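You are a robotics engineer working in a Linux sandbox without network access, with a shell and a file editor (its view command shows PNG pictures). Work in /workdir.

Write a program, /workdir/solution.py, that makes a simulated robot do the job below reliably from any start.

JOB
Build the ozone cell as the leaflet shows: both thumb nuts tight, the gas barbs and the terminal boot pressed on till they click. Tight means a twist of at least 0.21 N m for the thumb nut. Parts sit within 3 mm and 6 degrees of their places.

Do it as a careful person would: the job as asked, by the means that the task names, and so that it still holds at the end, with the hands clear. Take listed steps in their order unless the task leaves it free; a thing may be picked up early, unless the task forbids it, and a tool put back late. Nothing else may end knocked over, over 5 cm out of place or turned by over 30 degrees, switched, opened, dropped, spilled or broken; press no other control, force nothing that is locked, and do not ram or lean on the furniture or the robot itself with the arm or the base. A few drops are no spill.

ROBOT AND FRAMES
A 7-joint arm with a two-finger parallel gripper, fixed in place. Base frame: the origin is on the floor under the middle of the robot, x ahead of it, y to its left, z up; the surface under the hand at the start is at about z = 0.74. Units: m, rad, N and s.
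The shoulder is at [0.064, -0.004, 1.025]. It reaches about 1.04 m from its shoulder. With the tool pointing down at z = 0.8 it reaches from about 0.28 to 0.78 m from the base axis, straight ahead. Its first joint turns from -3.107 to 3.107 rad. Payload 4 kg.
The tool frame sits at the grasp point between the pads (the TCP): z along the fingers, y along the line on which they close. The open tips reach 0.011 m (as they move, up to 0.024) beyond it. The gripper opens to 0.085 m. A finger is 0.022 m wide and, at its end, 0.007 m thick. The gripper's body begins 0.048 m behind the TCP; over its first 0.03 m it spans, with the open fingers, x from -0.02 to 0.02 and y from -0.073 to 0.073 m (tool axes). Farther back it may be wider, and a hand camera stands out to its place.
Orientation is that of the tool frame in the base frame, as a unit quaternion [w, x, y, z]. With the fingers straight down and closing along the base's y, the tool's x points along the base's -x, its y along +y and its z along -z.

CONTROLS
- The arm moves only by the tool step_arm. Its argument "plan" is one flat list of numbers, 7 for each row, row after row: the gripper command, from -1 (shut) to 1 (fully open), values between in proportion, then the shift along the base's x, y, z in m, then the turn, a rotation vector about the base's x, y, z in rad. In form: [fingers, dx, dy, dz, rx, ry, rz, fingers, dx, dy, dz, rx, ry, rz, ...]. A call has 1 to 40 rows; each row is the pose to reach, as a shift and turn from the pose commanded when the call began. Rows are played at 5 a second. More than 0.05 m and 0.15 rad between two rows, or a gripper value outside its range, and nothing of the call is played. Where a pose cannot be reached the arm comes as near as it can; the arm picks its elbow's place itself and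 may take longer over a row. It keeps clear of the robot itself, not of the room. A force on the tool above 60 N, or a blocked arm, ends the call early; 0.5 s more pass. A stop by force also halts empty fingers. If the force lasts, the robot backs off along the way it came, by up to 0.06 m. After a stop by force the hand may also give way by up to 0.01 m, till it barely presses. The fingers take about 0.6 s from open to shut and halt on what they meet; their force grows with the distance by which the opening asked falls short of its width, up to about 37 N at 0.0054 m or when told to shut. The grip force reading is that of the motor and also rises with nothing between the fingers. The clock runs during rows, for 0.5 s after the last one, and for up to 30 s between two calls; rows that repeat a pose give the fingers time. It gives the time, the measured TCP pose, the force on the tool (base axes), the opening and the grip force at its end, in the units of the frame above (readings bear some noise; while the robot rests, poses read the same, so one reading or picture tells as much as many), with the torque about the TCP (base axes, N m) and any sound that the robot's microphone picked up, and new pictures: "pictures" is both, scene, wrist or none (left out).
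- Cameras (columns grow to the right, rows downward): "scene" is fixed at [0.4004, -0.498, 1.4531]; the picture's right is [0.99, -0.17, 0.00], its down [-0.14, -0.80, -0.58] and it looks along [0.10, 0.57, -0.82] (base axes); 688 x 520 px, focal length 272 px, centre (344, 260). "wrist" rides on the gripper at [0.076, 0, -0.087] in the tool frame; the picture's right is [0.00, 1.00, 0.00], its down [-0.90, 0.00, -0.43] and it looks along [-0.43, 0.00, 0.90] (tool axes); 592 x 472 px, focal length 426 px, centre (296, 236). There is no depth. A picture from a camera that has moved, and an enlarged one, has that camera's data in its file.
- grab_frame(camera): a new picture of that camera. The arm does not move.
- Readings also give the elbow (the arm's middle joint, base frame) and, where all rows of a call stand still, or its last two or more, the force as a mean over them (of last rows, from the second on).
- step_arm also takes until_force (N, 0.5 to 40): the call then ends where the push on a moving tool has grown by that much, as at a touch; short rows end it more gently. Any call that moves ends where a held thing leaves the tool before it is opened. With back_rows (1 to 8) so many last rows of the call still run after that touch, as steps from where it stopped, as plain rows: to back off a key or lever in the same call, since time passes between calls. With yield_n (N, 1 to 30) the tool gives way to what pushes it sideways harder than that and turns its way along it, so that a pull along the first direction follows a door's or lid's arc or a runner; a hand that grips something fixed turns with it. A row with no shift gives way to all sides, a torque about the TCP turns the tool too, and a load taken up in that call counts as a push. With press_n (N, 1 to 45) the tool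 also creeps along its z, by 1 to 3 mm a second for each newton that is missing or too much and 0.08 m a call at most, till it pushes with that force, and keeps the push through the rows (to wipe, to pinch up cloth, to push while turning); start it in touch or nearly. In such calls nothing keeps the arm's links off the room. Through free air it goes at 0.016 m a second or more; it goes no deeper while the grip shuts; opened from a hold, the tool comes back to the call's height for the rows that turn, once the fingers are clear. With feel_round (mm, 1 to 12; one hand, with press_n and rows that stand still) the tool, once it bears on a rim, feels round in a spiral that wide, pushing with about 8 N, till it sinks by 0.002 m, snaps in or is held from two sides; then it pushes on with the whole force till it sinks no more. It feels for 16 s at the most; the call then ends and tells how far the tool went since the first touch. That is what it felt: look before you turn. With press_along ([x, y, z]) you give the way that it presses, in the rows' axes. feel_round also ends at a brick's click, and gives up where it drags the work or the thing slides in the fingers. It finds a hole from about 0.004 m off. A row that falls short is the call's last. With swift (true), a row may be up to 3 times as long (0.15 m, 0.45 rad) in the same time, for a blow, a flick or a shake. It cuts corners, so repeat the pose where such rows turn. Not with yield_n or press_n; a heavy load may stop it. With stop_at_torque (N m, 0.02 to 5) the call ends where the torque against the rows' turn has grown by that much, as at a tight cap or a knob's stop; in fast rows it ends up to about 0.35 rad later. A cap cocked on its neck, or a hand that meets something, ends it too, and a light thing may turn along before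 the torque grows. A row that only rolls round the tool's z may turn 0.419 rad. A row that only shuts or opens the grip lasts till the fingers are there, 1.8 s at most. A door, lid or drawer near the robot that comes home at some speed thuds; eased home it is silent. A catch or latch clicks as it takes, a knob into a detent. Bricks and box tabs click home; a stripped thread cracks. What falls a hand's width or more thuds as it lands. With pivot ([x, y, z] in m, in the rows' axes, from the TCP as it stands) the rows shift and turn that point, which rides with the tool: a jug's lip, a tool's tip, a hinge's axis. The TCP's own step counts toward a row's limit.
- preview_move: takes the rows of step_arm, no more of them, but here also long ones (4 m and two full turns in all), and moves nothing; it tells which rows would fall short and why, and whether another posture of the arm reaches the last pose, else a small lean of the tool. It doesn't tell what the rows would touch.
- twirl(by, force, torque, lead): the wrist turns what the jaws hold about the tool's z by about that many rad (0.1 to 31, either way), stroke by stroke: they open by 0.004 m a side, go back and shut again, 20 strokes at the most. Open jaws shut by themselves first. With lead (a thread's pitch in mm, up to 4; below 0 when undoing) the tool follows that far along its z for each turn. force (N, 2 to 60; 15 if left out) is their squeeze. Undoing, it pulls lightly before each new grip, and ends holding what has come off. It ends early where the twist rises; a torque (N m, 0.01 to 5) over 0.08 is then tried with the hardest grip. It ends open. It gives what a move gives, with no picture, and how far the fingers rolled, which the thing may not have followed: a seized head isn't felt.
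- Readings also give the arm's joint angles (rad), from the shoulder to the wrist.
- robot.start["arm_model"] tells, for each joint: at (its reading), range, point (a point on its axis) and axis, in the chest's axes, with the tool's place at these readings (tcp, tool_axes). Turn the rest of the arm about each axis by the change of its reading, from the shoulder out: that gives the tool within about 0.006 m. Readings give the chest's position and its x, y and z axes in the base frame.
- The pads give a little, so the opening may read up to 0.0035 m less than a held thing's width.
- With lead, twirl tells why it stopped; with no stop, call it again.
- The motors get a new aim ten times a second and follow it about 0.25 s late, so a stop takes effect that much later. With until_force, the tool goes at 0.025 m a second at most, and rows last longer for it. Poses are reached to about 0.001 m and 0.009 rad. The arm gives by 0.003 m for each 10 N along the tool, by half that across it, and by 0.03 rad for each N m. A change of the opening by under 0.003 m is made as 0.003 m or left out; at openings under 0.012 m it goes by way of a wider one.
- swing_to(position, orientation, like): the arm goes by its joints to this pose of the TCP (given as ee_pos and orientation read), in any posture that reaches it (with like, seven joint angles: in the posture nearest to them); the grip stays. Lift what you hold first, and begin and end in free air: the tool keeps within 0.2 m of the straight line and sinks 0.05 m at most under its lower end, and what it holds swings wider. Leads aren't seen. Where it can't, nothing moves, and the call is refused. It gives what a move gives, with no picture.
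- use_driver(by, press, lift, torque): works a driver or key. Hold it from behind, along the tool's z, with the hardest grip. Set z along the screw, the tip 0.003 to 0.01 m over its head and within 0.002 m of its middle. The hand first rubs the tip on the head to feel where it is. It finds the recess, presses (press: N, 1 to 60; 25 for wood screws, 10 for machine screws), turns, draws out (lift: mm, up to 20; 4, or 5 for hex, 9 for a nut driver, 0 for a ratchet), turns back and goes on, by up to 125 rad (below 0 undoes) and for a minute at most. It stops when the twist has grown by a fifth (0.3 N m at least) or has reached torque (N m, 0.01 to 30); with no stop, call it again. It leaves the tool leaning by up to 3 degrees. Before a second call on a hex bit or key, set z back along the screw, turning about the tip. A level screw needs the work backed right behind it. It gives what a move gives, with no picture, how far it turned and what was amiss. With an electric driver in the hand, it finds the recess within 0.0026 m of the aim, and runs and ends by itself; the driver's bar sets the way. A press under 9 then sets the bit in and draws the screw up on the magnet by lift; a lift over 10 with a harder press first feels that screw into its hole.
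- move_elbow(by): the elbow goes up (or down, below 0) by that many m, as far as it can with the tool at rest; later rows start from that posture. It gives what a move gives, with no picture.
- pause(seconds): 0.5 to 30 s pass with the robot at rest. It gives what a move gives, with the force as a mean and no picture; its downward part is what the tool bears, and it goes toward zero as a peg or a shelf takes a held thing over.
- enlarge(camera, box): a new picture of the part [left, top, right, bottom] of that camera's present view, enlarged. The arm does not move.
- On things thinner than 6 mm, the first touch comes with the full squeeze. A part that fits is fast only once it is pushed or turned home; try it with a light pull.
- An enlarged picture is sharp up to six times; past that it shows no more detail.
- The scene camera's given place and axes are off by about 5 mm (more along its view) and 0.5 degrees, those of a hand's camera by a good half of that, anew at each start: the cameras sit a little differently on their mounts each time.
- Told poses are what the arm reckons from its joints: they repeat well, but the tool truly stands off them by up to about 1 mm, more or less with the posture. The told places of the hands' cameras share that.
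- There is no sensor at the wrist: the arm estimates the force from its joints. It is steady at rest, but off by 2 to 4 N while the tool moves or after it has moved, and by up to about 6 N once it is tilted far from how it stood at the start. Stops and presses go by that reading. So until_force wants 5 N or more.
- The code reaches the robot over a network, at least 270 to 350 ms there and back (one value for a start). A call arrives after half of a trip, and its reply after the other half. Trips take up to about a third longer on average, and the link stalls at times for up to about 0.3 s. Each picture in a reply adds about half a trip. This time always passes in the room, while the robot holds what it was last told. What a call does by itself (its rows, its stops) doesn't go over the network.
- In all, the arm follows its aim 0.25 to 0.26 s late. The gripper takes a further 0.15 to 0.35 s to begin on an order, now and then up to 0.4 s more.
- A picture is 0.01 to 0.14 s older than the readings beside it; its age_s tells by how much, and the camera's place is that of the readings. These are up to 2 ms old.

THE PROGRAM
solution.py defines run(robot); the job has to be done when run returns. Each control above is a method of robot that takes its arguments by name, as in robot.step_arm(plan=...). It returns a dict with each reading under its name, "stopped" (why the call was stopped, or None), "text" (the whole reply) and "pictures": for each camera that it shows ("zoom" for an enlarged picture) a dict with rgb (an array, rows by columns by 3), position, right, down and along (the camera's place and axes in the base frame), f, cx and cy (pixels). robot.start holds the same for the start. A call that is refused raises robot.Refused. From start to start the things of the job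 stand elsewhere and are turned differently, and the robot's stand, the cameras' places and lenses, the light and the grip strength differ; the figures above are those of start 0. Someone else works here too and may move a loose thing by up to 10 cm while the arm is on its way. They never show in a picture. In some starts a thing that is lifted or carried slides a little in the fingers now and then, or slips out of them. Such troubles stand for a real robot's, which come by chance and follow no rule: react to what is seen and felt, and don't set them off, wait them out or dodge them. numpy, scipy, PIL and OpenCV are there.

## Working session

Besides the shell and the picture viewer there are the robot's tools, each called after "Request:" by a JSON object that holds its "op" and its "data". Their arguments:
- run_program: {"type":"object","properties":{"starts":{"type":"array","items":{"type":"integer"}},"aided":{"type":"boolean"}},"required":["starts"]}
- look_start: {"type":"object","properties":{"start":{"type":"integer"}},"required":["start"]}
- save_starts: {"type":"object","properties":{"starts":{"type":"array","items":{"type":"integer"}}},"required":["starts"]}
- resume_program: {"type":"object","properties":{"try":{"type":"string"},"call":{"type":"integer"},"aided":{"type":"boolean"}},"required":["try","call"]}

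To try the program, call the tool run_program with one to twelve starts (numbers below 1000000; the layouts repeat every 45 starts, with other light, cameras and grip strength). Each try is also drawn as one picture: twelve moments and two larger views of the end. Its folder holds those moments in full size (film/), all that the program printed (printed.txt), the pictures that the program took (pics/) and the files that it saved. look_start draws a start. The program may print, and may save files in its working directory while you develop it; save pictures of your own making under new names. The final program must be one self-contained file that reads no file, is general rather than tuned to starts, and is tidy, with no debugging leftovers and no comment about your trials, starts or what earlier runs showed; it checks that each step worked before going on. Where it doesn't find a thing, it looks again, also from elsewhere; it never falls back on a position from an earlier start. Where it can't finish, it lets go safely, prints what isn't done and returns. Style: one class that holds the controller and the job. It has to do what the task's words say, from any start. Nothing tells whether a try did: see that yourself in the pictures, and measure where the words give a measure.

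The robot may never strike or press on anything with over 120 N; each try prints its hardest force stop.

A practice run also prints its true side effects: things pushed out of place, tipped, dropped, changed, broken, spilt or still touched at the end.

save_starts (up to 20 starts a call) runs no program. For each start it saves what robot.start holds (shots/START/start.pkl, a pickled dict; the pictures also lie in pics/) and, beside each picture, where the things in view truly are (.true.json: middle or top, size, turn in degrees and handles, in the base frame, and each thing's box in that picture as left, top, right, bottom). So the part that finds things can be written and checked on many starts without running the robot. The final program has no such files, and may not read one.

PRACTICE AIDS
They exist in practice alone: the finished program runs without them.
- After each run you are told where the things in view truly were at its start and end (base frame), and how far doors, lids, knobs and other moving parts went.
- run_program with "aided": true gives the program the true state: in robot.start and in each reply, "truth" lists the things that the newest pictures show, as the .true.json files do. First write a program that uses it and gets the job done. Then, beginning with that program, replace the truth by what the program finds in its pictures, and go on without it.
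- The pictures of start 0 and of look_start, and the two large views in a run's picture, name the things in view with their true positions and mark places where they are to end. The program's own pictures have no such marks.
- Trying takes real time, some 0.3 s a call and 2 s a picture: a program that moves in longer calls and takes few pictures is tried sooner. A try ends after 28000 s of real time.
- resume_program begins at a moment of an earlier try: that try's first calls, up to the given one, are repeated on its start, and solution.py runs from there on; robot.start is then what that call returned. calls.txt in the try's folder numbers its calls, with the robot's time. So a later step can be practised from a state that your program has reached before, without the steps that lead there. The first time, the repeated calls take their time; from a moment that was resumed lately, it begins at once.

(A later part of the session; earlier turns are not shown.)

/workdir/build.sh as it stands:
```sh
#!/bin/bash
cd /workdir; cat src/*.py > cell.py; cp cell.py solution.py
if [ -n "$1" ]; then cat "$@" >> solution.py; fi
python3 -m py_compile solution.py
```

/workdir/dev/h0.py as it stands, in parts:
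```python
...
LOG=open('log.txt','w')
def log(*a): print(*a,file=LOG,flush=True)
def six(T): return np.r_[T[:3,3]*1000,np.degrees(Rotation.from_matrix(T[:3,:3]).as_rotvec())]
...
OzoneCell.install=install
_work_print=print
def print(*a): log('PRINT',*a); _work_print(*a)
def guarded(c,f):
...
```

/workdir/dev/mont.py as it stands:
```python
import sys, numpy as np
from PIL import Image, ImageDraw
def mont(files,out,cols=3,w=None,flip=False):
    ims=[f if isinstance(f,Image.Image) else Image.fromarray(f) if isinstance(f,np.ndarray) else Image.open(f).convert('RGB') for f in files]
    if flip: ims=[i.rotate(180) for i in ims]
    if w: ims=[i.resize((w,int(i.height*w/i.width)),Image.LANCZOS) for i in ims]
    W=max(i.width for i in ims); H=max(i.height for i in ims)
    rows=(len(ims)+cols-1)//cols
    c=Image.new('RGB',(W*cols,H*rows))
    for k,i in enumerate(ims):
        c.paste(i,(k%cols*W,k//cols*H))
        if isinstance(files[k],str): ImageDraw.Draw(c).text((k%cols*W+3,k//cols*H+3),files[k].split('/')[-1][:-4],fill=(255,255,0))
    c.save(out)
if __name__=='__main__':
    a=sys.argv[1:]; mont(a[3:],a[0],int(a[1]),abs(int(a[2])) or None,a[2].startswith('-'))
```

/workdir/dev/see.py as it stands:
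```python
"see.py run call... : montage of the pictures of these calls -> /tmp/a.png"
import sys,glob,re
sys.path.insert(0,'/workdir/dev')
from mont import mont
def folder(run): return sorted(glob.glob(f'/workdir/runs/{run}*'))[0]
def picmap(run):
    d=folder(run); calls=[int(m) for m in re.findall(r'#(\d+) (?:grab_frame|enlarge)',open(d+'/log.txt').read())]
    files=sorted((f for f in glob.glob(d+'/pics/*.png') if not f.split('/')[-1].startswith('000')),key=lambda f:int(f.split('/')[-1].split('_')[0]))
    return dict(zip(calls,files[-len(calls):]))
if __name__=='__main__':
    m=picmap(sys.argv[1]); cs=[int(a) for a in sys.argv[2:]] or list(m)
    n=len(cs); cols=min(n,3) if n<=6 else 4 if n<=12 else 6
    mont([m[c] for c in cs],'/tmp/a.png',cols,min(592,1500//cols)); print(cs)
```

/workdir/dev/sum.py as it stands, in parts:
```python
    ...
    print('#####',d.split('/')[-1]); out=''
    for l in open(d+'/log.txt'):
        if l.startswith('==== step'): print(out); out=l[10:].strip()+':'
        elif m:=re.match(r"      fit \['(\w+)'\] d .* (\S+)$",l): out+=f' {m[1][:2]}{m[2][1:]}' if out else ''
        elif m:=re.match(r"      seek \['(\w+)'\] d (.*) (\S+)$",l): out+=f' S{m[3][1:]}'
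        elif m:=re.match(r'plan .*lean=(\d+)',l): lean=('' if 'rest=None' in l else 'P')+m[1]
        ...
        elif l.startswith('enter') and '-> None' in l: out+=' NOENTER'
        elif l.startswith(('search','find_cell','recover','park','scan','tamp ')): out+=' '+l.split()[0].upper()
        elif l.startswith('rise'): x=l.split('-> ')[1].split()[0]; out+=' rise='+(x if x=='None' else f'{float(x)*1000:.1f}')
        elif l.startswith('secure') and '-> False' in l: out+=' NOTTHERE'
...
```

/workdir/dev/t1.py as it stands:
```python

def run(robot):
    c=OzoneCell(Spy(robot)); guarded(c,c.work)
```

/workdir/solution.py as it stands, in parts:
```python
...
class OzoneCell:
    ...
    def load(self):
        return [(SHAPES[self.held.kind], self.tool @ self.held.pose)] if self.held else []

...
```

```bash
cd /workdir && python3 - <<'EOF'
s=open('dev/h0.py').read()
s=s.replace("def log(*a): print(*a,file=LOG,flush=True)","import builtins\ndef log(*a): builtins.print(*a,file=LOG,flush=True)")
s=s.replace("_work_print=print\ndef print(*a): log('PRINT',*a); _work_print(*a)","def print(*a): log('PRINT',*a); builtins.print(*a)")
open('dev/h0.py','w').write(s)
EOF
./build.sh dev/h0.py dev/t1.py; rm -rf runs/024_*; mkdir -p /tmp/ht && cd /tmp/ht && cat > t.py <<'EOF'
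import sys,pickle,runpy,numpy as np
G=runpy.run_path('/workdir/solution.py')
start=pickle.load(open('/workdir/shots/0/start.pkl','rb'))
class R:
    class Refused(Exception): pass
    start=start; n=0
    def swing_to(s,position,orientation,like):
        s.n+=1
        if s.n>4: raise RuntimeError('enough')
        return dict(start,ee_pos=position,orientation=orientation,stopped=None,**{'joint angles':like})
    def step_arm(s,**k): return dict(start,stopped=None)
    def grab_frame(s,**k): return start
G['run'](R())
EOF
python3 t.py 2>&1 | tail -3 | cut -c1-200; cut -c1-150 log.txt | tail -5
```

```text
The cell is not finished, as enough. Not done: seal, tube, disc, spacer, disc, spacer, disc, spacer, disc, spacer, disc, seal, head, nut, nut, boot, barb, barb, fan.
The hand could not withdraw, as enough.
   #6 grab_frame
   #7 swing_to   t 0.0 [ 599.23    0.1  1238.8 ] F [0. 0. 0.] w 0.0852 0.0   
   #8 grab_frame
PRINT The cell is not finished, as enough. Not done: seal, tube, disc, spacer, disc, spacer, disc, spacer, disc, spacer, disc, seal, head, nut, nut, b
PRINT The hand could not withdraw, as enough.
```

Request:
{"op": "run_program", "data": {"starts": [0,1,3,4,5,8,12,15]}}

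```text
start 0: the program ran to its end; ended at 1383 s after 574 calls; force stops 0; side effects: none; picture: runs/025_start0/film.png
truly, at the start (base frame, m): cell base middle [0.624, -0.1, 0.819], turned -90.0 degrees; tube seal middle [0.398, 0.15, 0.744], turned 107.0 degrees; tube seal middle [0.336, 0.389, 0.744], turned -118.0 degrees; ceramic tube middle [0.685, -0.246, 0.782], turned 139.0 degrees; cooling disc middle [0.409, 0.392, 0.745], turned 178.0 degrees; cell spacer middle [0.479, 0.152, 0.744], turned 131.0 degrees; cooling disc middle [0.361, 0.298, 0.745], turned 86.0 degrees; cell spacer middle [0.323, -0.111, 0.744], turned -146.0 degrees; cooling disc middle [0.518, 0.298, 0.745], turned 129.0 degrees; cell spacer middle [0.653, 0.06, 0.744], turned -62.0 degrees; cooling disc middle [0.665, 0.356, 0.745], turned -86.0 degrees; cell spacer middle [0.525, 0.453, 0.744], turned -1.0 degrees; cooling disc middle [0.616, 0.216, 0.745], turned 106.0 degrees; cell head middle [0.509, -0.32, 0.75], turned -99.0 degrees; cell fan middle [0.487, -0.478, 0.77], turned -114.0 degrees; thumb nut middle [0.45, 0.061, 0.747], turned 22.0 degrees
truly, at the end (base frame, m): cell base middle [0.624, -0.1, 0.819], turned -90.0 degrees; cooling disc middle [0.609, -0.1, 0.792], turned 176.0 degrees; cooling disc middle [0.609, -0.1, 0.809], turned 84.0 degrees; cooling disc middle [0.608, -0.1, 0.774], turned 135.0 degrees; cooling disc middle [0.61, -0.1, 0.827], turned -85.0 degrees; cooling disc middle [0.609, -0.101, 0.845], turned 76.0 degrees; cell head middle [0.609, -0.099, 0.872], turned -90.0 degrees; cell fan middle [0.67, -0.1, 0.791], turned -90.0 degrees; thumb nut middle [0.609, -0.168, 0.884], turned -10.0 degrees; gas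 barb middle [0.609, -0.132, 0.891], turned -172.0 degrees; thumb nut middle [0.609, -0.032, 0.884], turned 45.0 degrees; gas barb middle [0.609, -0.066, 0.891], turned 100.0 degrees; terminal boot middle [0.609, -0.1, 0.892], turned -165.0 degrees
The cell is built: both nuts are tight, and the boot, the barbs and the fan are home.

start 1: the program ran to its end; ended at 1306 s after 510 calls; force stops 0; side effects: none; picture: runs/025_start1/film.png
truly, at the start (base frame, m): cell base middle [0.528, -0.104, 0.819], turned 174.0 degrees; tube seal middle [0.303, -0.129, 0.744], turned -39.0 degrees; tube seal middle [0.356, -0.051, 0.744], turned 24.0 degrees; ceramic tube middle [0.518, -0.242, 0.782], turned -163.0 degrees; cooling disc middle [0.318, 0.403, 0.745], turned 101.0 degrees; cell spacer middle [0.454, 0.418, 0.744], turned -102.0 degrees; cooling disc middle [0.351, 0.236, 0.745], turned -17.0 degrees; cell spacer middle [0.394, 0.113, 0.744], turned -101.0 degrees; cooling disc middle [0.721, 0.207, 0.745], turned 96.0 degrees; cell spacer middle [0.345, 0.038, 0.744], turned 20.0 degrees; cooling disc middle [0.521, 0.068, 0.745], turned -34.0 degrees; cell spacer middle [0.602, 0.156, 0.744], turned -4.0 degrees; cooling disc middle [0.669, 0.392, 0.745], turned -105.0 degrees; cell head middle [0.525, -0.537, 0.75], turned -112.0 degrees; cell fan middle [0.406, -0.467, 0.77], turned -56.0 degrees; thumb nut middle [0.393, -0.145, 0.747], turned 38.0 degrees
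truly, at the end (base frame, m): cell base middle [0.528, -0.104, 0.819], turned 174.0 degrees; cooling disc middle [0.529, -0.089, 0.827], turned 99.0 degrees; cooling disc middle [0.528, -0.089, 0.792], turned -15.0 degrees; cooling disc middle [0.529, -0.089, 0.809], turned 94.0 degrees; cooling disc middle [0.53, -0.089, 0.774], turned -44.0 degrees; cooling disc middle [0.529, -0.089, 0.845], turned -111.0 degrees; cell head middle [0.53, -0.089, 0.872], turned -6.0 degrees; cell fan middle [0.523, -0.148, 0.791], turned -6.0 degrees; thumb nut middle [0.462, -0.082, 0.884], turned 18.0 degrees; gas barb middle [0.497, -0.085, 0.891], turned 110.0 degrees; thumb nut middle [0.597, -0.096, 0.884], turned 20.0 degrees; gas barb middle [0.563, -0.092, 0.891], turned 73.0 degrees; terminal boot middle [0.53, -0.089, 0.892], turned 118.0 degrees
The cell is built: both nuts are tight, and the boot, the barbs and the fan are home.

start 3: the program ran to its end; ended at 1296 s after 538 calls; force stops 0; side effects: none; picture: runs/025_start3/film.png
truly, at the start (base frame, m): cell base middle [0.647, 0.175, 0.819], turned 96.0 degrees; tube seal middle [0.372, -0.039, 0.744], turned 41.0 degrees; tube seal middle [0.595, 0.023, 0.744], turned 33.0 degrees; ceramic tube middle [0.713, -0.084, 0.782], turned -25.0 degrees; cooling disc middle [0.364, 0.438, 0.745], turned -2.0 degrees; cell spacer middle [0.433, -0.026, 0.744], turned 176.0 degrees; cooling disc middle [0.516, 0.065, 0.745], turned 48.0 degrees; cell spacer middle [0.577, -0.075, 0.744], turned 92.0 degrees; cooling disc middle [0.598, 0.365, 0.745], turned -37.0 degrees; cell spacer middle [0.429, 0.291, 0.744], turned 30.0 degrees; cooling disc middle [0.486, 0.478, 0.745],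 turned -139.0 degrees; cell spacer middle [0.5, 0.183, 0.744], turned -24.0 degrees; cooling disc middle [0.61, 0.525, 0.745], turned 98.0 degrees; cell head middle [0.528, -0.202, 0.75], turned -68.0 degrees; cell fan middle [0.583, -0.364, 0.77], turned -114.0 degrees; thumb nut middle [0.424, 0.162, 0.747], turned -32.0 degrees
truly, at the end (base frame, m): cell base middle [0.648, 0.176, 0.819], turned 96.0 degrees; cooling disc middle [0.663, 0.176, 0.792], turned -8.0 degrees; cooling disc middle [0.663, 0.176, 0.774], turned 51.0 degrees; cooling disc middle [0.662, 0.177, 0.809], turned -33.0 degrees; cooling disc middle [0.663, 0.177, 0.827], turned -149.0 degrees; cooling disc middle [0.663, 0.178, 0.845], turned 105.0 degrees; cell head middle [0.663, 0.178, 0.872], turned 96.0 degrees; cell fan middle [0.604, 0.171, 0.791], turned -84.0 degrees; thumb nut middle [0.671, 0.11, 0.884], turned -131.0 degrees; gas barb middle [0.667, 0.145, 0.891], turned -138.0 degrees; thumb nut middle [0.655, 0.245, 0.884], turned 168.0 degrees; gas barb middle [0.659, 0.21, 0.891], turned 159.0 degrees; terminal boot middle [0.663, 0.177, 0.892], turned 171.0 degrees
The cell is built: both nuts are tight, and the boot, the barbs and the fan are home.

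start 4: the program ran to its end; ended at 242 s after 129 calls; force stops 0; side effects: none; picture: runs/025_start4/film.png
truly, at the start (base frame, m): cell base middle [0.635, -0.1, 0.819], turned -90.0 degrees; tube seal middle [0.751, -0.024, 0.744], turned -41.0 degrees; tube seal middle [0.745, -0.163, 0.744], turned 13.0 degrees; ceramic tube middle [0.88, -0.272, 0.782], turned 59.0 degrees; cooling disc middle [0.468, 0.025, 0.745], turned 131.0 degrees; cell spacer middle [0.526, -0.068, 0.744], turned -124.0 degrees; cooling disc middle [0.553, 0.235, 0.745], turned 162.0 degrees; cell spacer middle [0.666, 0.042, 0.744], turned -149.0 degrees; cooling disc middle [0.432, 0.182, 0.745], turned 24.0 degrees; cell spacer middle [0.43, -0.224, 0.744], turned 22.0 degrees; cooling disc middle [0.661, 0.124, 0.745], turned 37.0 degrees; cell spacer middle [0.743, 0.098, 0.744], turned -18.0 degrees; cooling disc middle [0.692, 0.307, 0.745], turned -106.0 degrees; cell head middle [0.545, -0.344, 0.75], turned -77.0 degrees; cell fan middle [0.446, -0.41, 0.77], turned -80.0 degrees; thumb nut middle [0.421, -0.061, 0.747], turned -67.0 degrees
truly, at the end (base frame, m): cell base middle [0.635, -0.1, 0.819], turned -90.0 degrees; tube seal middle [0.62, -0.101, 0.765], turned -161.0 degrees; tube seal middle [0.745, -0.163, 0.744], turned 13.0 degrees; ceramic tube middle [0.88, -0.272, 0.782], turned 59.0 degrees; cooling disc middle [0.468, 0.025, 0.745], turned 131.0 degrees; cell spacer middle [0.526, -0.068, 0.744], turned -124.0 degrees; cooling disc middle [0.553, 0.235, 0.745], turned 162.0 degrees; cell spacer middle [0.666, 0.042, 0.744], turned -149.0 degrees; cooling disc middle [0.432, 0.182, 0.745], turned 24.0 degrees;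 cell spacer middle [0.43, -0.224, 0.744], turned 22.0 degrees; cooling disc middle [0.661, 0.124, 0.745], turned 37.0 degrees; cell spacer middle [0.743, 0.098, 0.744], turned -18.0 degrees; cooling disc middle [0.692, 0.307, 0.745], turned -106.0 degrees; cell head middle [0.545, -0.344, 0.75], turned -77.0 degrees; cell fan middle [0.446, -0.41, 0.77], turned -80.0 degrees; thumb nut middle [0.421, -0.061, 0.747], turned -67.0 degrees
The cell is not finished, as the seal does not go home. Not done: seal, tube, disc, spacer, disc, spacer, disc, spacer, disc, spacer, disc, seal, head, nut, nut, boot, barb, barb, fan.

start 5: the program ran to its end; ended at 258 s after 156 calls; force stops 0; side effects: none; picture: runs/025_start5/film.png
truly, at the start (base frame, m): cell base middle [0.617, 0.071, 0.819], turned 20.0 degrees; tube seal middle [0.367, 0.269, 0.744], turned -107.0 degrees; tube seal middle [0.373, 0.333, 0.744], turned -112.0 degrees; ceramic tube middle [0.368, -0.144, 0.782], turned -155.0 degrees; cooling disc middle [0.375, 0.466, 0.745], turned 51.0 degrees; cell spacer middle [0.449, 0.057, 0.744], turned 144.0 degrees; cooling disc middle [0.751, 0.413, 0.745], turned -121.0 degrees; cell spacer middle [0.509, 0.348, 0.744], turned -102.0 degrees; cooling disc middle [0.522, 0.253, 0.745], turned -112.0 degrees; cell spacer middle [0.491, 0.487, 0.744], turned 58.0 degrees; cooling disc middle [0.68, 0.619, 0.745], turned -88.0 degrees; cell spacer middle [0.462, 0.583, 0.744], turned -113.0 degrees; cooling disc middle [0.686, 0.233, 0.745], turned 100.0 degrees; cell head middle [0.603, -0.376, 0.75], turned -163.0 degrees; cell fan middle [0.423, -0.303, 0.77], turned -106.0 degrees; thumb nut middle [0.457, 0.146, 0.747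], turned 157.0 degrees
truly, at the end (base frame, m): cell base middle [0.617, 0.071, 0.819], turned 20.0 degrees; tube seal middle [0.622, 0.056, 0.765], turned 123.0 degrees; tube seal middle [0.373, 0.333, 0.744], turned -112.0 degrees; ceramic tube middle [0.368, -0.144, 0.782], turned -155.0 degrees; cooling disc middle [0.375, 0.466, 0.745], turned 51.0 degrees; cell spacer middle [0.449, 0.057, 0.744], turned 144.0 degrees; cooling disc middle [0.751, 0.413, 0.745], turned -121.0 degrees; cell spacer middle [0.509, 0.348, 0.744], turned -102.0 degrees; cooling disc middle [0.522, 0.253, 0.745], turned -112.0 degrees; cell spacer middle [0.491, 0.487, 0.744], turned 58.0 degrees; cooling disc middle [0.68, 0.619, 0.745], turned -88.0 degrees; cell spacer middle [0.462, 0.583, 0.744], turned -113.0 degrees; cooling disc middle [0.686, 0.233, 0.745], turned 100.0 degrees; cell head middle [0.603, -0.376, 0.75], turned -163.0 degrees; cell fan middle [0.423, -0.303, 0.77], turned -106.0 degrees; thumb nut middle [0.457, 0.146, 0.747], turned 157.0 degrees
The cell is not finished, as the seal does not go home. Not done: seal, tube, disc, spacer, disc, spacer, disc, spacer, disc, spacer, disc, seal, head, nut, nut, boot, barb, barb, fan.

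start 8: the program ran to its end; ended at 1528 s after 634 calls; force stops 0; side effects: none; picture: runs/025_start8/film.png
truly, at the start (base frame, m): cell base middle [0.601, -0.053, 0.819], turned 79.0 degrees; tube seal middle [0.621, 0.527, 0.744], turned 138.0 degrees; tube seal middle [0.611, 0.202, 0.744], turned -6.0 degrees; ceramic tube middle [0.422, -0.413, 0.782], turned 142.0 degrees; cooling disc middle [0.464, 0.14, 0.745], turned 148.0 degrees; cell spacer middle [0.446, 0.417, 0.744], turned -1.0 degrees; cooling disc middle [0.707, 0.307, 0.745], turned -173.0 degrees; cell spacer middle [0.553, 0.096, 0.744], turned 50.0 degrees; cooling disc middle [0.693, 0.133, 0.745], turned 130.0 degrees; cell spacer middle [0.699, 0.542, 0.744], turned -154.0 degrees; cooling disc middle [0.639, 0.397, 0.745], turned -6.0 degrees; cell spacer middle [0.616, 0.299, 0.744], turned -68.0 degrees; cooling disc middle [0.533, 0.354, 0.745], turned -163.0 degrees; cell head middle [0.502, -0.236, 0.75], turned 177.0 degrees; cell fan middle [0.463, -0.323, 0.77], turned -109.0 degrees; thumb nut middle [0.633, -0.478, 0.747], turned 10.0 degrees
truly, at the end (base frame, m): cell base middle [0.601, -0.053, 0.819], turned 79.0 degrees; cooling disc middle [0.615, -0.057, 0.792], turned 161.0 degrees; cooling disc middle [0.616, -0.056, 0.809], turned -159.0 degrees; cooling disc middle [0.616, -0.057, 0.774], turned 125.0 degrees; cooling disc middle [0.616, -0.057, 0.845], turned -17.0 degrees; cooling disc middle [0.616, -0.057, 0.827], turned -179.0 degrees; cell head middle [0.616, -0.057, 0.872], turned -101.0 degrees; cell fan middle [0.557, -0.044, 0.791], turned -101.0 degrees; thumb nut middle [0.629, 0.011, 0.884], turned 31.0 degrees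; gas barb middle [0.609, -0.089, 0.891], turned -117.0 degrees; thumb nut middle [0.603, -0.123, 0.884], turned 145.0 degrees; gas barb middle [0.622, -0.024, 0.891], turned 113.0 degrees; terminal boot middle [0.616, -0.056, 0.892], turned 153.0 degrees
The cell is built: both nuts are tight, and the boot, the barbs and the fan are home.

start 12: the program ran to its end; ended at 350 s after 191 calls; force stops 2, the hardest at 60 N; side effects: none; picture: runs/025_start12/film.png
truly, at the start (base frame, m): cell base middle [0.581, 0.082, 0.819], turned -90.0 degrees; tube seal middle [0.671, 0.233, 0.744], turned 157.0 degrees; tube seal middle [0.431, 0.236, 0.744], turned 22.0 degrees; ceramic tube middle [0.473, 0.056, 0.782], turned -55.0 degrees; cooling disc middle [0.47, 0.427, 0.745], turned 61.0 degrees; cell spacer middle [0.39, 0.084, 0.744], turned 158.0 degrees; cooling disc middle [0.4, 0.327, 0.745], turned -175.0 degrees; cell spacer middle [0.461, 0.122, 0.744], turned -135.0 degrees; cooling disc middle [0.447, 0.52, 0.745], turned -19.0 degrees; cell spacer middle [0.626, -0.079, 0.744], turned -68.0 degrees; cooling disc middle [0.57, 0.31, 0.745], turned -164.0 degrees; cell spacer middle [0.702, 0.102, 0.744], turned -14.0 degrees; cooling disc middle [0.588, 0.421, 0.745], turned 113.0 degrees; cell head middle [0.485, -0.206, 0.75], turned -81.0 degrees; cell fan middle [0.615, -0.373, 0.77], turned -93.0 degrees; thumb nut middle [0.428, -0.069, 0.747], turned 139.0 degrees
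truly, at the end (base frame, m): cell base middle [0.581, 0.082, 0.819], turned -90.0 degrees; tube seal middle [0.567, 0.082, 0.773], turned 7.0 degrees; ceramic tube middle [0.473, 0.056, 0.782], turned -55.0 degrees; cooling disc middle [0.47, 0.427, 0.745], turned 61.0 degrees; cell spacer middle [0.39, 0.084, 0.744], turned 158.0 degrees; cooling disc middle [0.4, 0.327, 0.745], turned -175.0 degrees; cell spacer middle [0.461, 0.122, 0.744], turned -135.0 degrees; cooling disc middle [0.447, 0.52, 0.745], turned -19.0 degrees; cell spacer middle [0.626, -0.079, 0.744], turned -68.0 degrees; cooling disc middle [0.57, 0.31, 0.745], turned -164.0 degrees; cell spacer middle [0.702, 0.102, 0.744], turned -14.0 degrees; cooling disc middle [0.588, 0.421, 0.745], turned 113.0 degrees; cell head middle [0.485, -0.206, 0.75], turned -81.0 degrees; cell fan middle [0.615, -0.373, 0.77], turned -93.0 degrees; thumb nut middle [0.428, -0.069, 0.747], turned 139.0 degrees; gas barb middle [0.588, -0.097, 0.748], turned -122.0 degrees
The cell is not finished, as no seal is to be seen. Not done: seal, tube, disc, spacer, disc, spacer, disc, spacer, disc, spacer, disc, seal, head, nut, nut, boot, barb, barb, fan.

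start 15: the program ran to its end; ended at 1252 s after 494 calls; force stops 0; side effects: none; picture: runs/025_start15/film.png
truly, at the start (base frame, m): cell base middle [0.67, -0.065, 0.819], turned -72.0 degrees; tube seal middle [0.523, 0.31, 0.744], turned 43.0 degrees; tube seal middle [0.431, 0.038, 0.744], turned 38.0 degrees; ceramic tube middle [0.542, -0.129, 0.782], turned -170.0 degrees; cooling disc middle [0.753, 0.105, 0.745], turned 154.0 degrees; cell spacer middle [0.511, 0.233, 0.744], turned 173.0 degrees; cooling disc middle [0.645, 0.39, 0.745], turned 2.0 degrees; cell spacer middle [0.732, 0.19, 0.744], turned -25.0 degrees; cooling disc middle [0.597, 0.109, 0.745], turned -52.0 degrees; cell spacer middle [0.486, -0.093, 0.744], turned -77.0 degrees; cooling disc middle [0.811, 0.218, 0.745], turned 8.0 degrees; cell spacer middle [0.526, 0.013, 0.744], turned 150.0 degrees; cooling disc middle [0.504, 0.118, 0.745], turned 155.0 degrees; cell head middle [0.634, -0.566, 0.75], turned 153.0 degrees; cell fan middle [0.419, -0.428, 0.77], turned -85.0 degrees; thumb nut middle [0.755, -0.23, 0.747], turned 11.0 degrees
truly, at the end (base frame, m): cell base middle [0.67, -0.065, 0.819], turned -72.0 degrees; cooling disc middle [0.655, -0.07, 0.809], turned 146.0 degrees; cooling disc middle [0.656, -0.07, 0.845], turned -10.0 degrees; cooling disc middle [0.655, -0.07, 0.792], turned -61.0 degrees; cooling disc middle [0.656, -0.07, 0.827], turned -50.0 degrees; cooling disc middle [0.656, -0.069, 0.774], turned 151.0 degrees; cell head middle [0.656, -0.069, 0.872], turned 108.0 degrees; cell fan middle [0.714, -0.051, 0.791], turned -72.0 degrees; thumb nut middle [0.635, -0.005, 0.884], turned 60.0 degrees; gas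 barb middle [0.646, -0.038, 0.891], turned -175.0 degrees; thumb nut middle [0.676, -0.134, 0.884], turned -75.0 degrees; gas barb middle [0.666, -0.101, 0.891], turned -138.0 degrees; terminal boot middle [0.656, -0.07, 0.892], turned -162.0 degrees
The cell is built: both nuts are tight, and the boot, the barbs and the fan are home.
```

```bash
cd /workdir && python3 dev/sum.py 025 | cut -c1-230
```

```text
##### 025_start0

0 seal: SLIP L0 se.63 S.64 ba.79 . rise=102.0 TAMP rise=3.4 TAMP rise=3.3 SLIP TAMP rise=2.9 SLIP TAMP rise=0.7
1 tube: L0 tu.86 S.89 ba.8 . rise=4.1
2 disc: L0 di.82 S.83 ba.75 tu.87 . rise=0.2
3 spacer: L0 sp.73 S.74 ba.78 tu.93 . rise=3.0
4 disc: L0 di.81 S.82 ba.76 tu.83 . rise=0.6
5 spacer: L0 sp.75 S.75 ba.78 tu.91 . rise=1.3
6 disc: L0 di.83 S.84 ba.75 tu.76 . rise=-0.3
7 spacer: L0 sp.74 S.74 ba.78 tu.91 . rise=2.2
8 disc: L0 di.8 S.81 ba.77 tu.87 . rise=-0.5
9 spacer: L0 sp.78 S.77 ba.76 tu.84 . rise=1.8
10 disc: L0 TAKEFAIL S.04 S.07 UNCONF S.66 S.0 S.37 S.0 S.49 S.0 S.25 S.0 S.4 S.44 S.88 S.0 SCAN S.83 S.0 S.57 S.53 S.83 S.0 S.84 S.0 S.47 S.56 S.24 S.0 SCAN S.42 S.43 S.28 S.29 S.43 S.44 S.24 S.32 S.39 S.47 S.25 S.32 SCAN S.72 S.
11 seal: SLIP L0 TAKEFAIL SLIP <thud> L0 TAKEFAIL S.08 S.09 UNCONF S.34 S.35 S.45 S.46 S.37 S.41 S.37 S.25 S.32 S.33 S.33 S.37 SCAN S.5 S.87 S.5 S.87 S.5 S.87 S.5 S.87 S.5 S.87 S.49 S.9 SCAN S.85 S.79 S.37 S.35 S.33 S.45 S.25 S.23
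12 head: L0 he.72 S.75 ba.71 . rise=0.5
13 nut: L0 nu.63 S.68 ba.81 . . rise=8.7 tw15 tw12 tw9! rise=-0.7
14 nut: L0 nu.69 S.76 ba.81 . . rise=7.5 tw15 tw15 tw6! rise=0.5
15 boot: L10 bo.56 S.79 ba.62 . <snap> rise=0.3
16 barb: L20 ba.82 S.84 ba.52 he.78 . <snap> rise=0.5
17 barb: L20 ref ref ref ba.67 S.79 ba.65 he.88 . <snap> rise=0.2
18 fan: L10 fa.96 S.97 ba.63 . rise=-0.7
PRINT The cell is built: both nuts are tight, and the boot, the barbs and the fan are home.
##### 025_start1

0 seal: L10 se.59 S.66 ba.73 . rise=104.0 SLIP TAMP rise=1.1
1 tube: L10 tu.82 S.83 ba.72 . rise=0.7
2 disc: L0 di.86 S.87 ba.73 tu.88 . rise=-0.2
3 spacer: L10 sp.82 S.88 ba.69 tu.96 . rise=2.6
4 disc: L0 di.84 S.86 ba.73 tu.89 . rise=0.6
5 spacer: L0 sp.81 S.82 ba.72 tu.92 . rise=1.9
6 disc: L0 di.87 S.87 ba.74 tu.73 . rise=-0.1
7 spacer: L0 sp.76 S.81 ba.71 tu.95 . rise=2.1
8 disc: L0 di.88 S.88 ba.72 tu.78 . rise=-0.5
9 spacer: L0 sp.83 S.84 ba.73 tu.92 . rise=0.8
10 disc: L10 di.92 S.92 ba.7 tu.86 . rise=-0.2
11 seal: L0 se.67 S.7 ba.71 . rise=13.6 TAMP rise=0.8
12 head: L0 he.65 S.76 ba.75 . rise=0.1
13 nut: L0 nu.61 S.7 ba.7 . . rise=4.7 tw15 tw15 tw6! rise=0.1
14 nut: L0 nu.7 S.76 ba.71 . . rise=9.7 tw16 tw12 tw8! rise=3.1 tw0! rise=0.5
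15 boot: L10 TAKEFAIL S.0 S.0 UNCONF S.3 S.39 S.42 S.53 S.38 S.31 S.4 S.43 S.32 S.35 S.38 S.47 S.0 S.0 S.0 S.0 SCAN S.46 S.36 S.31 S.43 S.37 S.43 S.34 S.46 S.27 S.28 S.31 S.43 S.49 S.35 S.0 S.0 SCAN S.0 S.0 S.0 S.0 S.0 S.0 S.0 S.0
16 barb: L10 ba.81 S.83 ba.88 he.86 . <snap> rise=-0.2
17 barb: LP0 PARK S.33 S.34 UNCONF SEARCH L10 ref ba.24 S.88 ba.88 he.91 . <snap> rise=0.6
18 fan: L10 fa.85 S.93 ba.6 . rise=-0.0
PRINT The cell is built: both nuts are tight, and the boot, the barbs and the fan are home.
##### 025_start12

0 seal: SLIP L0 se.69 S.77 ba.79 . rise=106.0 TAMP rise=None NOTTHERE S.74 S.74 S.74 S.74 S.5 S.5 S.74 S.74 S.5 S.5 S.74 S.74 S.4 S.4 S.74 S.74 S.5 S.5 FIND_CELL S.3 S.45 S.97 S.0 S.97 S.0 S.97 S.0 S.96 S.0 S.97 S.0 SCAN S.96 S.0 
PRINT The cell is not finished, as no seal is to be seen. Not done: seal, tube, disc, spacer, disc, spacer, disc, spacer, disc, spacer, disc, seal, head, nut, nut, boot, barb, barb, fan.
##### 025_start15

0 seal: L0 se.67 S.78 ba.74 . rise=111.0 SLIP TAMP rise=107.0 TAMP rise=1.0
1 tube: L10 tu.87 S.89 ba.77 . rise=4.2
2 disc: L0 di.77 S.79 ba.73 tu.85 . rise=-0.7
3 spacer: L0 sp.76 S.78 ba.73 tu.89 . rise=1.4
4 disc: L0 di.79 S.81 ba.73 tu.83 . rise=0.4
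5 spacer: L0 sp.72 S.77 ba.74 tu.82 . rise=2.4
6 disc: L0 di.77 S.8 ba.74 tu.71 . rise=0.1
7 spacer: L0 sp.76 S.76 ba.73 tu.84 . rise=2.1
8 disc: L20 di.32 S.82 ba.73 tu.82 . rise=-0.9
9 spacer: L0 sp.78 S.78 ba.73 tu.82 . rise=2.2
10 disc: L0 di.78 S.8 ba.74 tu.84 . rise=-0.3
11 seal: L0 se.67 S.67 ba.74 . rise=19.0 TAMP rise=0.0
12 head: L20 he.58 S.78 ba.63 . rise=0.4
13 nut: L10 nu.54 S.64 ba.76 . . rise=8.3 tw15 tw12 tw9! rise=0.3
14 nut: L0 nu.72 S.74 ba.74 . . rise=4.8 tw15 tw15 tw6! rise=0.4
15 boot: L10 bo.57 S.81 ba.38 S.7 S.7 S.7 S.7 S.3 S.3 S.29 S.29 S.7 S.7 S.7 S.7 S.32 S.33 FIND_CELL bo.77 S.78 ba.62 . <snap> rise=0.3
16 barb: L10 ba.63 S.77 ba.79 he.74 . . . <snap> rise=0.8
17 barb: L10 ba.82 S.82 ba.83 he.93 . <snap> rise=0.2
18 fan: L10 fa.6 S.93 ba.57 . rise=-0.6
PRINT The cell is built: both nuts are tight, and the boot, the barbs and the fan are home.
##### 025_start3

0 seal: L0 se.63 S.75 ba.73 . rise=111.0 TAMP rise=72.1 TAMP rise=1.6
1 tube: L0 tu.84 S.86 ba.76 . rise=4.0
2 disc: L0 di.16 S.76 ba.74 tu.87 . rise=-0.4
3 spacer: L0 sp.53 S.76 ba.71 tu.89 . rise=1.6
4 disc: L0 di.27 S.72 ba.74 tu.82 . rise=-0.5
5 spacer: L0 TAKEFAIL S.07 S.07 UNCONF S.23 S.0 S.52 S.5 S.39 S.37 S.33 S.0 S.0 S.0 S.4 S.0 SCAN S.27 S.0 S.07 S.0 S.0 S.0 S.0 S.0 S.0 S.0 S.0 S.0 SCAN S.39 S.4 S.34 S.0 S.38 S.0 S.39 S.49 S.0 S.0 S.34 S.0 SCAN S.29 S.43 S.42 S.35
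6 disc: L0 di.57 S.74 ba.73 tu.73 . rise=0.1
7 spacer: L0 sp.71 S.75 ba.72 tu.85 . rise=1.9
8 disc: L0 di.74 S.74 ba.74 tu.78 . rise=-0.3
9 spacer: L0 sp.74 S.74 ba.72 tu.84 . rise=0.3
10 disc: L10 di.74 S.81 ba.74 tu.9 . rise=-0.6
11 seal: L0 se.64 S.74 ba.74 . rise=13.3 TAMP rise=3.0 TAMP rise=1.5
12 head: L0 he.22 S.71 ba.66 . rise=0.2
13 nut: L0 nu.7 S.76 ba.69 . . rise=8.3 tw15 tw12 tw9! rise=0.3
14 nut: L10 nu.58 S.65 ba.68 . . rise=8.1 tw15 tw12 tw9! rise=-0.0
15 boot: L10 bo.43 S.81 ba.86 . <snap> rise=0.1
16 barb: L10 ba.79 S.8 ba.77 he.69 . <snap> rise=0.6
17 barb: L10 ba.72 S.76 ba.91 he.9 . <snap> rise=0.5
18 fan: L20 fa.64 S.94 ba.66 . rise=-0.3
PRINT The cell is built: both nuts are tight, and the boot, the barbs and the fan are home.
##### 025_start4

0 seal: L0 se.7 S.73 ba.8 . rise=103.0 TAMP rise=3.5 TAMP rise=3.2 TAMP rise=3.7 TAMP rise=3.4 TAMP
PRINT The cell is not finished, as the seal does not go home. Not done: seal, tube, disc, spacer, disc, spacer, disc, spacer, disc, spacer, disc, seal, head, nut, nut, boot, barb, barb, fan.
##### 025_start5

0 seal: L0 se.73 S.82 ba.73 . rise=111.0 TAMP rise=4.7 SLIP TAMP rise=8.6 SLIP TAMP rise=8.4 TAMP rise=8.5 TAMP
PRINT The cell is not finished, as the seal does not go home. Not done: seal, tube, disc, spacer, disc, spacer, disc, spacer, disc, spacer, disc, seal, head, nut, nut, boot, barb, barb, fan.
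##### 025_start8

0 seal: L0 se.67 S.71 ba.74 . rise=108.0 TAMP rise=0.1
1 tube: L10 tu.63 S.91 ba.74 . rise=1.5
2 disc: L0 di.77 S.78 ba.74 tu.86 . rise=-0.2
3 spacer: L0 sp.78 S.79 ba.72 tu.88 . rise=1.9
4 disc: L0 di.78 S.78 ba.75 tu.85 . rise=0.2
5 spacer: L49 ref sp.33 S.83 ba.79 tu.84 . rise=4.7 TAMP rise=2.3
6 disc: L10 di.81 S.82 ba.77 tu.74 . rise=-0.4
7 spacer: L0 sp.79 S.79 ba.71 tu.83 . rise=2.0
8 disc: L0 di.77 S.77 ba.74 tu.74 . rise=0.1
9 spacer: L0 sp.76 S.79 ba.71 tu.86 . rise=1.0
10 disc: L0 di.78 S.79 ba.72 tu.85 . rise=-0.4
11 seal: L20 se.71 S.82 ba.8 . rise=11.3 TAMP rise=0.6
12 head: S.79 S.79 SLIP L10 SEARCH RECOVER L0 he.64 S.71 ba.7 . rise=0.5
13 nut: L0 nu.73 S.75 ba.75 . . rise=8.1 tw15 tw15 tw5! rise=0.3
14 nut: L10 nu.64 S.65 ba.71 . . rise=8.4 tw15 tw15 tw5! rise=-0.9
15 boot: L10 bo.54 S.82 ba.22 ref S.78 S.78 S.78 S.79 S.3 S.3 S.34 S.35 S.79 S.79 S.33 S.33 S.78 S.78 FIND_CELL ref bo.8 S.81 ba.83 . <snap> rise=0.2
16 barb: LP10 PARK S.69 S.69 L10 ba.51 S.81 ba.78 he.84 . <snap> rise=-0.4
17 barb: S.33 S.45 S.36 S.4 S.29 S.38 S.34 S.52 S.32 S.48 S.33 S.39 S.3 S.37 S.35 S.48 SCAN S.48 S.5 S.64 S.58 S.0 S.0 S.0 S.0 S.49 S.48 S.48 S.54 S.0 S.0 S.0 S.0 SCAN SEARCH S.73 S.74 S.45 S.46 UNCONF S.0 S.0 S.0 S.0 S.4 S.45 S.4
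18 fan: L20 fa.69 S.95 ba.6 . rise=-0.8
PRINT The cell is built: both nuts are tight, and the boot, the barbs and the fan are home.
```

```bash
cd /workdir
python3 - <<'EOF'
s=open('/workdir/dev/sum.py').read()
s=s.replace("""out+=f' S{m[3][1:]}'""","""out+=f' S{m[3][1:]}' if prev.startswith('      fit') else ''""")
s=s.replace("""    for l in open(d+'/log.txt'):\n""","""    L=open(d+'/log.txt').readlines()\n    for prev,l in zip(['']+L,L):\n""")
s=s.replace("'scan','tamp '","'tamp '")
s=s.replace("""        elif l.startswith('rise')""","""        elif l.startswith('scan'): out+=' scan'+('!' if '-> ()' not in l else '')\n        elif l.startswith('rise')""")
open('/workdir/dev/sum.py','w').write(s)
EOF
for s in 12 4; do echo "#### $s"; awk '/==== step 0/{f=1} f' runs/025_start$s/log.txt | grep -v "seek\|fit \[" | awk '/^enter/{g=1} g' | head -48 | cut -c1-190; done
```

```text
#### 12
enter (seal T[567.2  82.7 760.1] [4]) -> T[567.2  82.7 760.1] 0.0s
insert (seal T[567.3  82.8 760. ]) -> T[567.2  82.7 760.1] 0.3s
   #39 step_arm 1r  t 91.3 [567.3  82.9 890.5] F [-0. -1.  2.] w 0.0425 0.1   
   #40 step_arm 2r  t 92.6 [565.8  82.3 942.2] F [ 2. -0.  0.] w 0.0425 0.0   
   #41 step_arm 1r  t 93.6 [536.2  82.1 942.4] F [ 0. -0.  0.] w 0.0425 0.2   
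   #42 grab_frame
rise (seal T[567.2  82.7 760.1] T[567.3  82.6 784.3]) -> 0.106 0.6s
tamping (seal T[567.2  82.7 760.1] 0.106) -> (T[558.4  83.5 793.3] 0) 0.4s
   #43 step_arm 1r  t 96.5 [536.3  82.2 942.3] F [ 0. -0. -0.] w 0.0284 0.0   
   #44 swing_to   t 102.5 [526.7  85.8 951.7] F [-0. -1.  1.] w 0.0284 0.2   
   #45 step_arm 1r  t 103.5 [557.7  82.6 951.5] F [-1. -1.  0.] w 0.0284 0.0   
   #46 step_arm 2r {'until_force': 8} t 106.1 [557.   82.8 905.9] F [0. 0. 2.] w 0.0284 0.0   
   #47 step_arm 1r  t 107.4 [556.9  82.9 905.9] F [0. 0. 3.] w 0.0205 0.1   
   #48 step_arm 3r {'until_force': 30.0} t 112.7 [557.3  83.4 803. ] F [-5. -0. 20.] w 0.0209 0.9   
   #49 step_arm 1r  t 113.7 [557.6  83.4 797.6] F [-4. -0. 18.] w 0.0209 0.8   
   #50 step_arm 1r  t 114.8 [557.3  83.7 794.5] F [-4.  1. 18.] w 0.0209 0.9   
   #51 step_arm 1r  t 115.8 [557.2  83.7 794.4] F [-6.  0. 26.] w 0.0209 0.5   
   #52 step_arm 1r  t 116.8 [557.1  83.8 794.3] F [-9. -0. 33.] w 0.0209 1.5   
   #53 step_arm 1r  t 117.8 [557.   83.8 794.2] F [-11.  -1.  41.] w 0.0209 1.4   
   #54 step_arm 1r  t 118.8 [557.   83.2 794.7] F [1. 2. 2.] w 0.0205 0.1   
push (T[558.4  83.5 793.3] 42) -> None 0.0s
   #55 step_arm 1r  t 119.8 [556.8  83.2 798.2] F [1. 1. 0.] w 0.0205 0.0   
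   #56 step_arm 1r  t 121.1 [556.8  83.3 798.3] F [ 1.  1. -0.] w 0.0284 0.0   
tamp (seal T[558.4  83.5 793.3] 0.106 0) -> None 0.1s
   #57 step_arm 4r  t 123.2 [557.4  83.3 951.7] F [ 0.  0. -1.] w 0.0284 0.1   
   #58 swing_to   t 124.7 [526.9  85.7 951.9] F [ 2. -0.  1.] w 0.0284 0.1   
   #59 grab_frame
   #60 swing_to   t 128.0 [497.5  88.6 991. ] F [ 0. -0. -1.] w 0.0284 0.1   
   #61 grab_frame
rise (seal T[567.2  82.7 760.1] T[558.4  83.5 793.3]) -> None 1.2s
secure (seal T[567.2  82.7 760.1]) -> False 2.3s
   #62 step_arm 1r  t 130.6 [497.3  88.1 990.6] F [ 1.  0. -1.] w 0.0853 0.1   
   #63 swing_to   t 135.8 [ 475.    67.  1188.4] F [-0. -0. -1.] w 0.0853 0.1   
   #64 grab_frame
observe  -> (tube/u[476.  58.]s1.80 seal/u[433. 237.]s1.77 nut/u[430. -67.]s1.75 boot/l[ 730. -262.]s1.71 spacer/u[464. 123.]s1.66 spacer/u[393.  86.]s1.64 disc/u[573. 311.]s1.62 spacer/u[70
find_cell () -> None 5.7s
   #65 swing_to   t 143.9 [ 534.5   77.3 1088.6] F [-1. -1.  2.] w 0.0853 0.1   
   #66 grab_frame
observe  -> (tube/u[475.  58.]s1.83 nut/u[430. -67.]s1.78 disc/u[572. 311.]s1.64 spacer/u[463. 123.]s1.59 spacer/u[393.  86.]s1.59 spacer/u[705. 103.]s1.55 spacer/u[628. -78.]s1.54 barb/l[59
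scan (view seal) -> () 0.6s
   #67 step_arm 1r  t 146.7 [ 535.7   77.7 1089. ] F [-1. -1.  2.] w 0.0853 0.1   
   #68 grab_frame
observe  -> (tube/u[475.  57.]s1.83 nut/u[430. -67.]s1.76 disc/u[572. 311.]s1.63 spacer/u[392.  85.]s1.62 spacer/u[463. 123.]s1.62 spacer/u[705. 103.]s1.60 spacer/u[628. -78.]s1.55 barb/l[59
scan (view seal) -> () 0.6s
   #69 swing_to   t 150.0 [ 434.5  142.6 1089.2] F [-0. -2.  2.] w 0.0853 0.0   
   #70 grab_frame
observe  -> (seal/u[433. 237.]s1.83 tube/u[475.  58.]s1.81 spacer/u[463. 123.]s1.68 disc/u[403. 329.]s1.65 spacer/u[392.  85.]s1.65 disc/u[572. 312.]s1.65 disc/u[590. 422.]s1.64 disc/u[473. 
scan (view seal) -> () 0.6s
#### 4
enter (seal T[ 619.9 -101.6  759.9] [4]) -> T[ 619.9 -101.6  759.9] 0.0s
insert (seal T[ 620.1 -101.7  760. ]) -> T[ 619.9 -101.6  759.9] 0.3s
   #36 step_arm 1r  t 88.5 [ 620.3 -100.6  888.2] F [ 2.  0. -0.] w 0.042 0.0   
   #37 step_arm 2r  t 89.7 [ 619.9 -100.5  943.4] F [ 1. -1.  1.] w 0.042 0.0   
   #38 step_arm 1r  t 90.8 [ 589.6 -101.   943.1] F [2. 1. 0.] w 0.042 0.1   
   #39 grab_frame
rise (seal T[ 619.9 -101.6  759.9] T[ 619.7 -101.5  785.3]) -> 0.103 0.6s
tamping (seal T[ 619.9 -101.6  759.9] 0.103) -> (T[ 608.  -101.7  791.8] 0) 0.5s
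   #40 step_arm 1r  t 93.8 [ 589.3 -100.5  943.5] F [ 2. -1.  1.] w 0.0279 0.1   
   #41 step_arm 2r  t 95.2 [ 589.4 -101.1  948.3] F [ 1. -1.  2.] w 0.0279 0.0   
   #42 swing_to   t 100.8 [ 578.4 -101.6  948.9] F [0. 0. 2.] w 0.0279 0.0   
   #43 step_arm 2r  t 102.0 [ 578.2 -101.6  948.7] F [0. 0. 2.] w 0.0279 0.1   
   #44 step_arm 1r  t 103.1 [ 608.7 -100.9  948.2] F [ 0. -2.  2.] w 0.0279 0.1   
   #45 step_arm 2r {'until_force': 8} t 105.9 [ 608.4 -101.2  899.4] F [-1. -1.  1.] w 0.0279 0.0   
   #46 step_arm 1r  t 107.3 [ 608.3 -101.2  899.4] F [-1. -0.  1.] w 0.02 0.0   
   #47 step_arm 3r {'until_force': 30.0} t 112.5 [ 609.  -101.4  796.2] F [-2. -1.  9.] w 0.0204 0.7   
   #48 step_arm 1r  t 113.6 [ 608.7 -101.6  793. ] F [-5. -2. 12.] w 0.0204 0.6   
   #49 step_arm 1r  t 114.6 [ 608.6 -101.6  792.9] F [-7. -1. 17.] w 0.0204 0.7   
   #50 step_arm 1r  t 115.7 [ 608.5 -101.7  792.8] F [-9. -1. 24.] w 0.0204 0.5   
   #51 step_arm 1r  t 116.7 [ 608.4 -101.7  792.7] F [-12.  -0.  31.] w 0.0204 0.8   
   #52 step_arm 1r  t 117.8 [ 608.3 -101.7  792.5] F [-15.   0.  38.] w 0.0204 1.8   
   #53 step_arm 1r  t 118.8 [ 608.1 -101.7  792.1] F [-18.   1.  44.] w 0.0208 1.8   
   #54 step_arm 1r  t 119.9 [ 608.9 -101.6  793. ] F [-1. -2.  2.] w 0.0204 0.7   
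push (T[ 608.  -101.7  791.8] 42) -> None 0.0s
   #55 step_arm 1r  t 120.9 [ 608.5 -101.4  795.7] F [-0. -2.  1.] w 0.02 0.1   
   #56 step_arm 1r  t 122.4 [ 608.7 -101.5  796. ] F [-0. -2.  1.] w 0.0279 0.0   
tamp (seal T[ 608.  -101.7  791.8] 0.103 0) -> None 0.2s
   #57 step_arm 4r  t 124.8 [ 609.3 -101.1  947.1] F [-1.  0.  0.] w 0.0279 0.2   
   #58 step_arm 1r  t 125.9 [ 579.2 -100.9  947.1] F [-1.  0.  2.] w 0.0279 0.1   
   #59 grab_frame
rise (seal T[ 619.9 -101.6  759.9] T[ 608.  -101.7  791.8]) -> 0.00354 0.6s
tamping (seal T[ 619.9 -101.6  759.9] 0.00354) -> (T[ 608.  -101.7  791.8] 0) 0.5s
   #60 step_arm 1r  t 129.2 [ 577.4 -101.2  948.9] F [ 1. -1.  1.] w 0.0279 0.1   
   #61 step_arm 1r  t 130.3 [ 607.9 -100.3  949.1] F [-1.  0.  1.] w 0.0279 0.1   
   #62 step_arm 4r {'until_force': 8} t 137.1 [ 607.4 -100.5  800.7] F [ 0. -1.  1.] w 0.0279 0.0   
   #63 step_arm 1r  t 138.7 [ 607.4 -100.4  800.7] F [ 0. -1.  2.] w 0.02 0.1   
   #64 step_arm 1r {'until_force': 30.0} t 140.0 [ 607.3 -100.9  793.1] F [-4. -0.  6.] w 0.02 0.3   
   #65 step_arm 1r  t 141.0 [ 607.2 -100.9  793. ] F [-6.  0. 12.] w 0.02 0.6   
   #66 step_arm 1r  t 142.1 [ 607.  -100.9  792.9] F [-9.  1. 19.] w 0.02 0.1   
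   #67 step_arm 1r  t 143.1 [ 606.9 -101.   792.8] F [-11.   1.  24.] w 0.02 0.7   
   #68 step_arm 1r  t 144.2 [ 606.8 -101.   792.7] F [-14.   1.  31.] w 0.0204 1.1   
   #69 step_arm 1r  t 145.2 [ 607.  -101.1  792.4] F [-17.   2.  38.] w 0.0204 1.6   
   #70 step_arm 1r  t 146.3 [ 606.9 -101.1  792.3] F [-21.   1.  45.] w 0.0204 2.2   
   #71 step_arm 1r  t 147.3 [ 607.2 -100.8  793.1] F [-1. -0.  1.] w 0.02 0.4   
push (T[ 608.  -101.7  791.8] 42) -> None 0.0s
   #72 step_arm 1r  t 148.4 [ 607.3 -100.6  795.8] F [-0. -1.  1.] w 0.02 0.1   
   #73 step_arm 1r  t 150.0 [ 607.5 -100.7  796. ] F [-0. -1.  1.] w 0.0279 0.0   
tamp (seal T[ 608.  -101.7  791.8] 0.00354 0) -> None 0.0s
```

```bash
cd /workdir && grep -n "60 N\|force on the tool" runs/025_start12/log.txt | grep -v FORCE | cut -c1-260; grep -n -B7 -A3 "above 60\|over 60\|exceed" runs/025_start12/log.txt | head -5; awk 'NR>1' runs/025_start12/log.txt | grep -v "seek\|fit \[\|^observe" | grep -n "" | sed -n '/#1[0-9][0-9] /p' | awk '{print}' | grep -i "F \[[^]]*[3-6][0-9]\.\]" | cut -c1-220; python3 dev/see.py 025_start12 42 59 61
```

```text
253:   #99 step_arm 3r {'until_force': 30.0} t 205.0 [557.5  83.6 850.7] F [-0. -1.  3.] w 0.0205 0.0 stopped in row 2: the force on the tool passed its limit at 60 N (the readings are from after the stop); the c  
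268:   #114 step_arm 1r  t 220.6 [557.   83.7 802.5] F [-0. -0.  1.] w 0.0205 0.0 stopped in row 1: the force on the tool passed its limit at 60 N (the readings are from after the stop); the c  
151:   #118 step_arm 1r  t 224.7 [557.7  83.9 801.7] F [-10.  -2.  30.] w 0.0209 1.1   
152:   #119 step_arm 1r  t 225.7 [557.7  84.  801.6] F [-12.  -3.  37.] w 0.0209 2.1   
153:   #120 step_arm 1r  t 227.7 [557.8  84.2 801.8] F [-16.  -3.  46.] w 0.0158 23.0   
[42, 59, 61]
```

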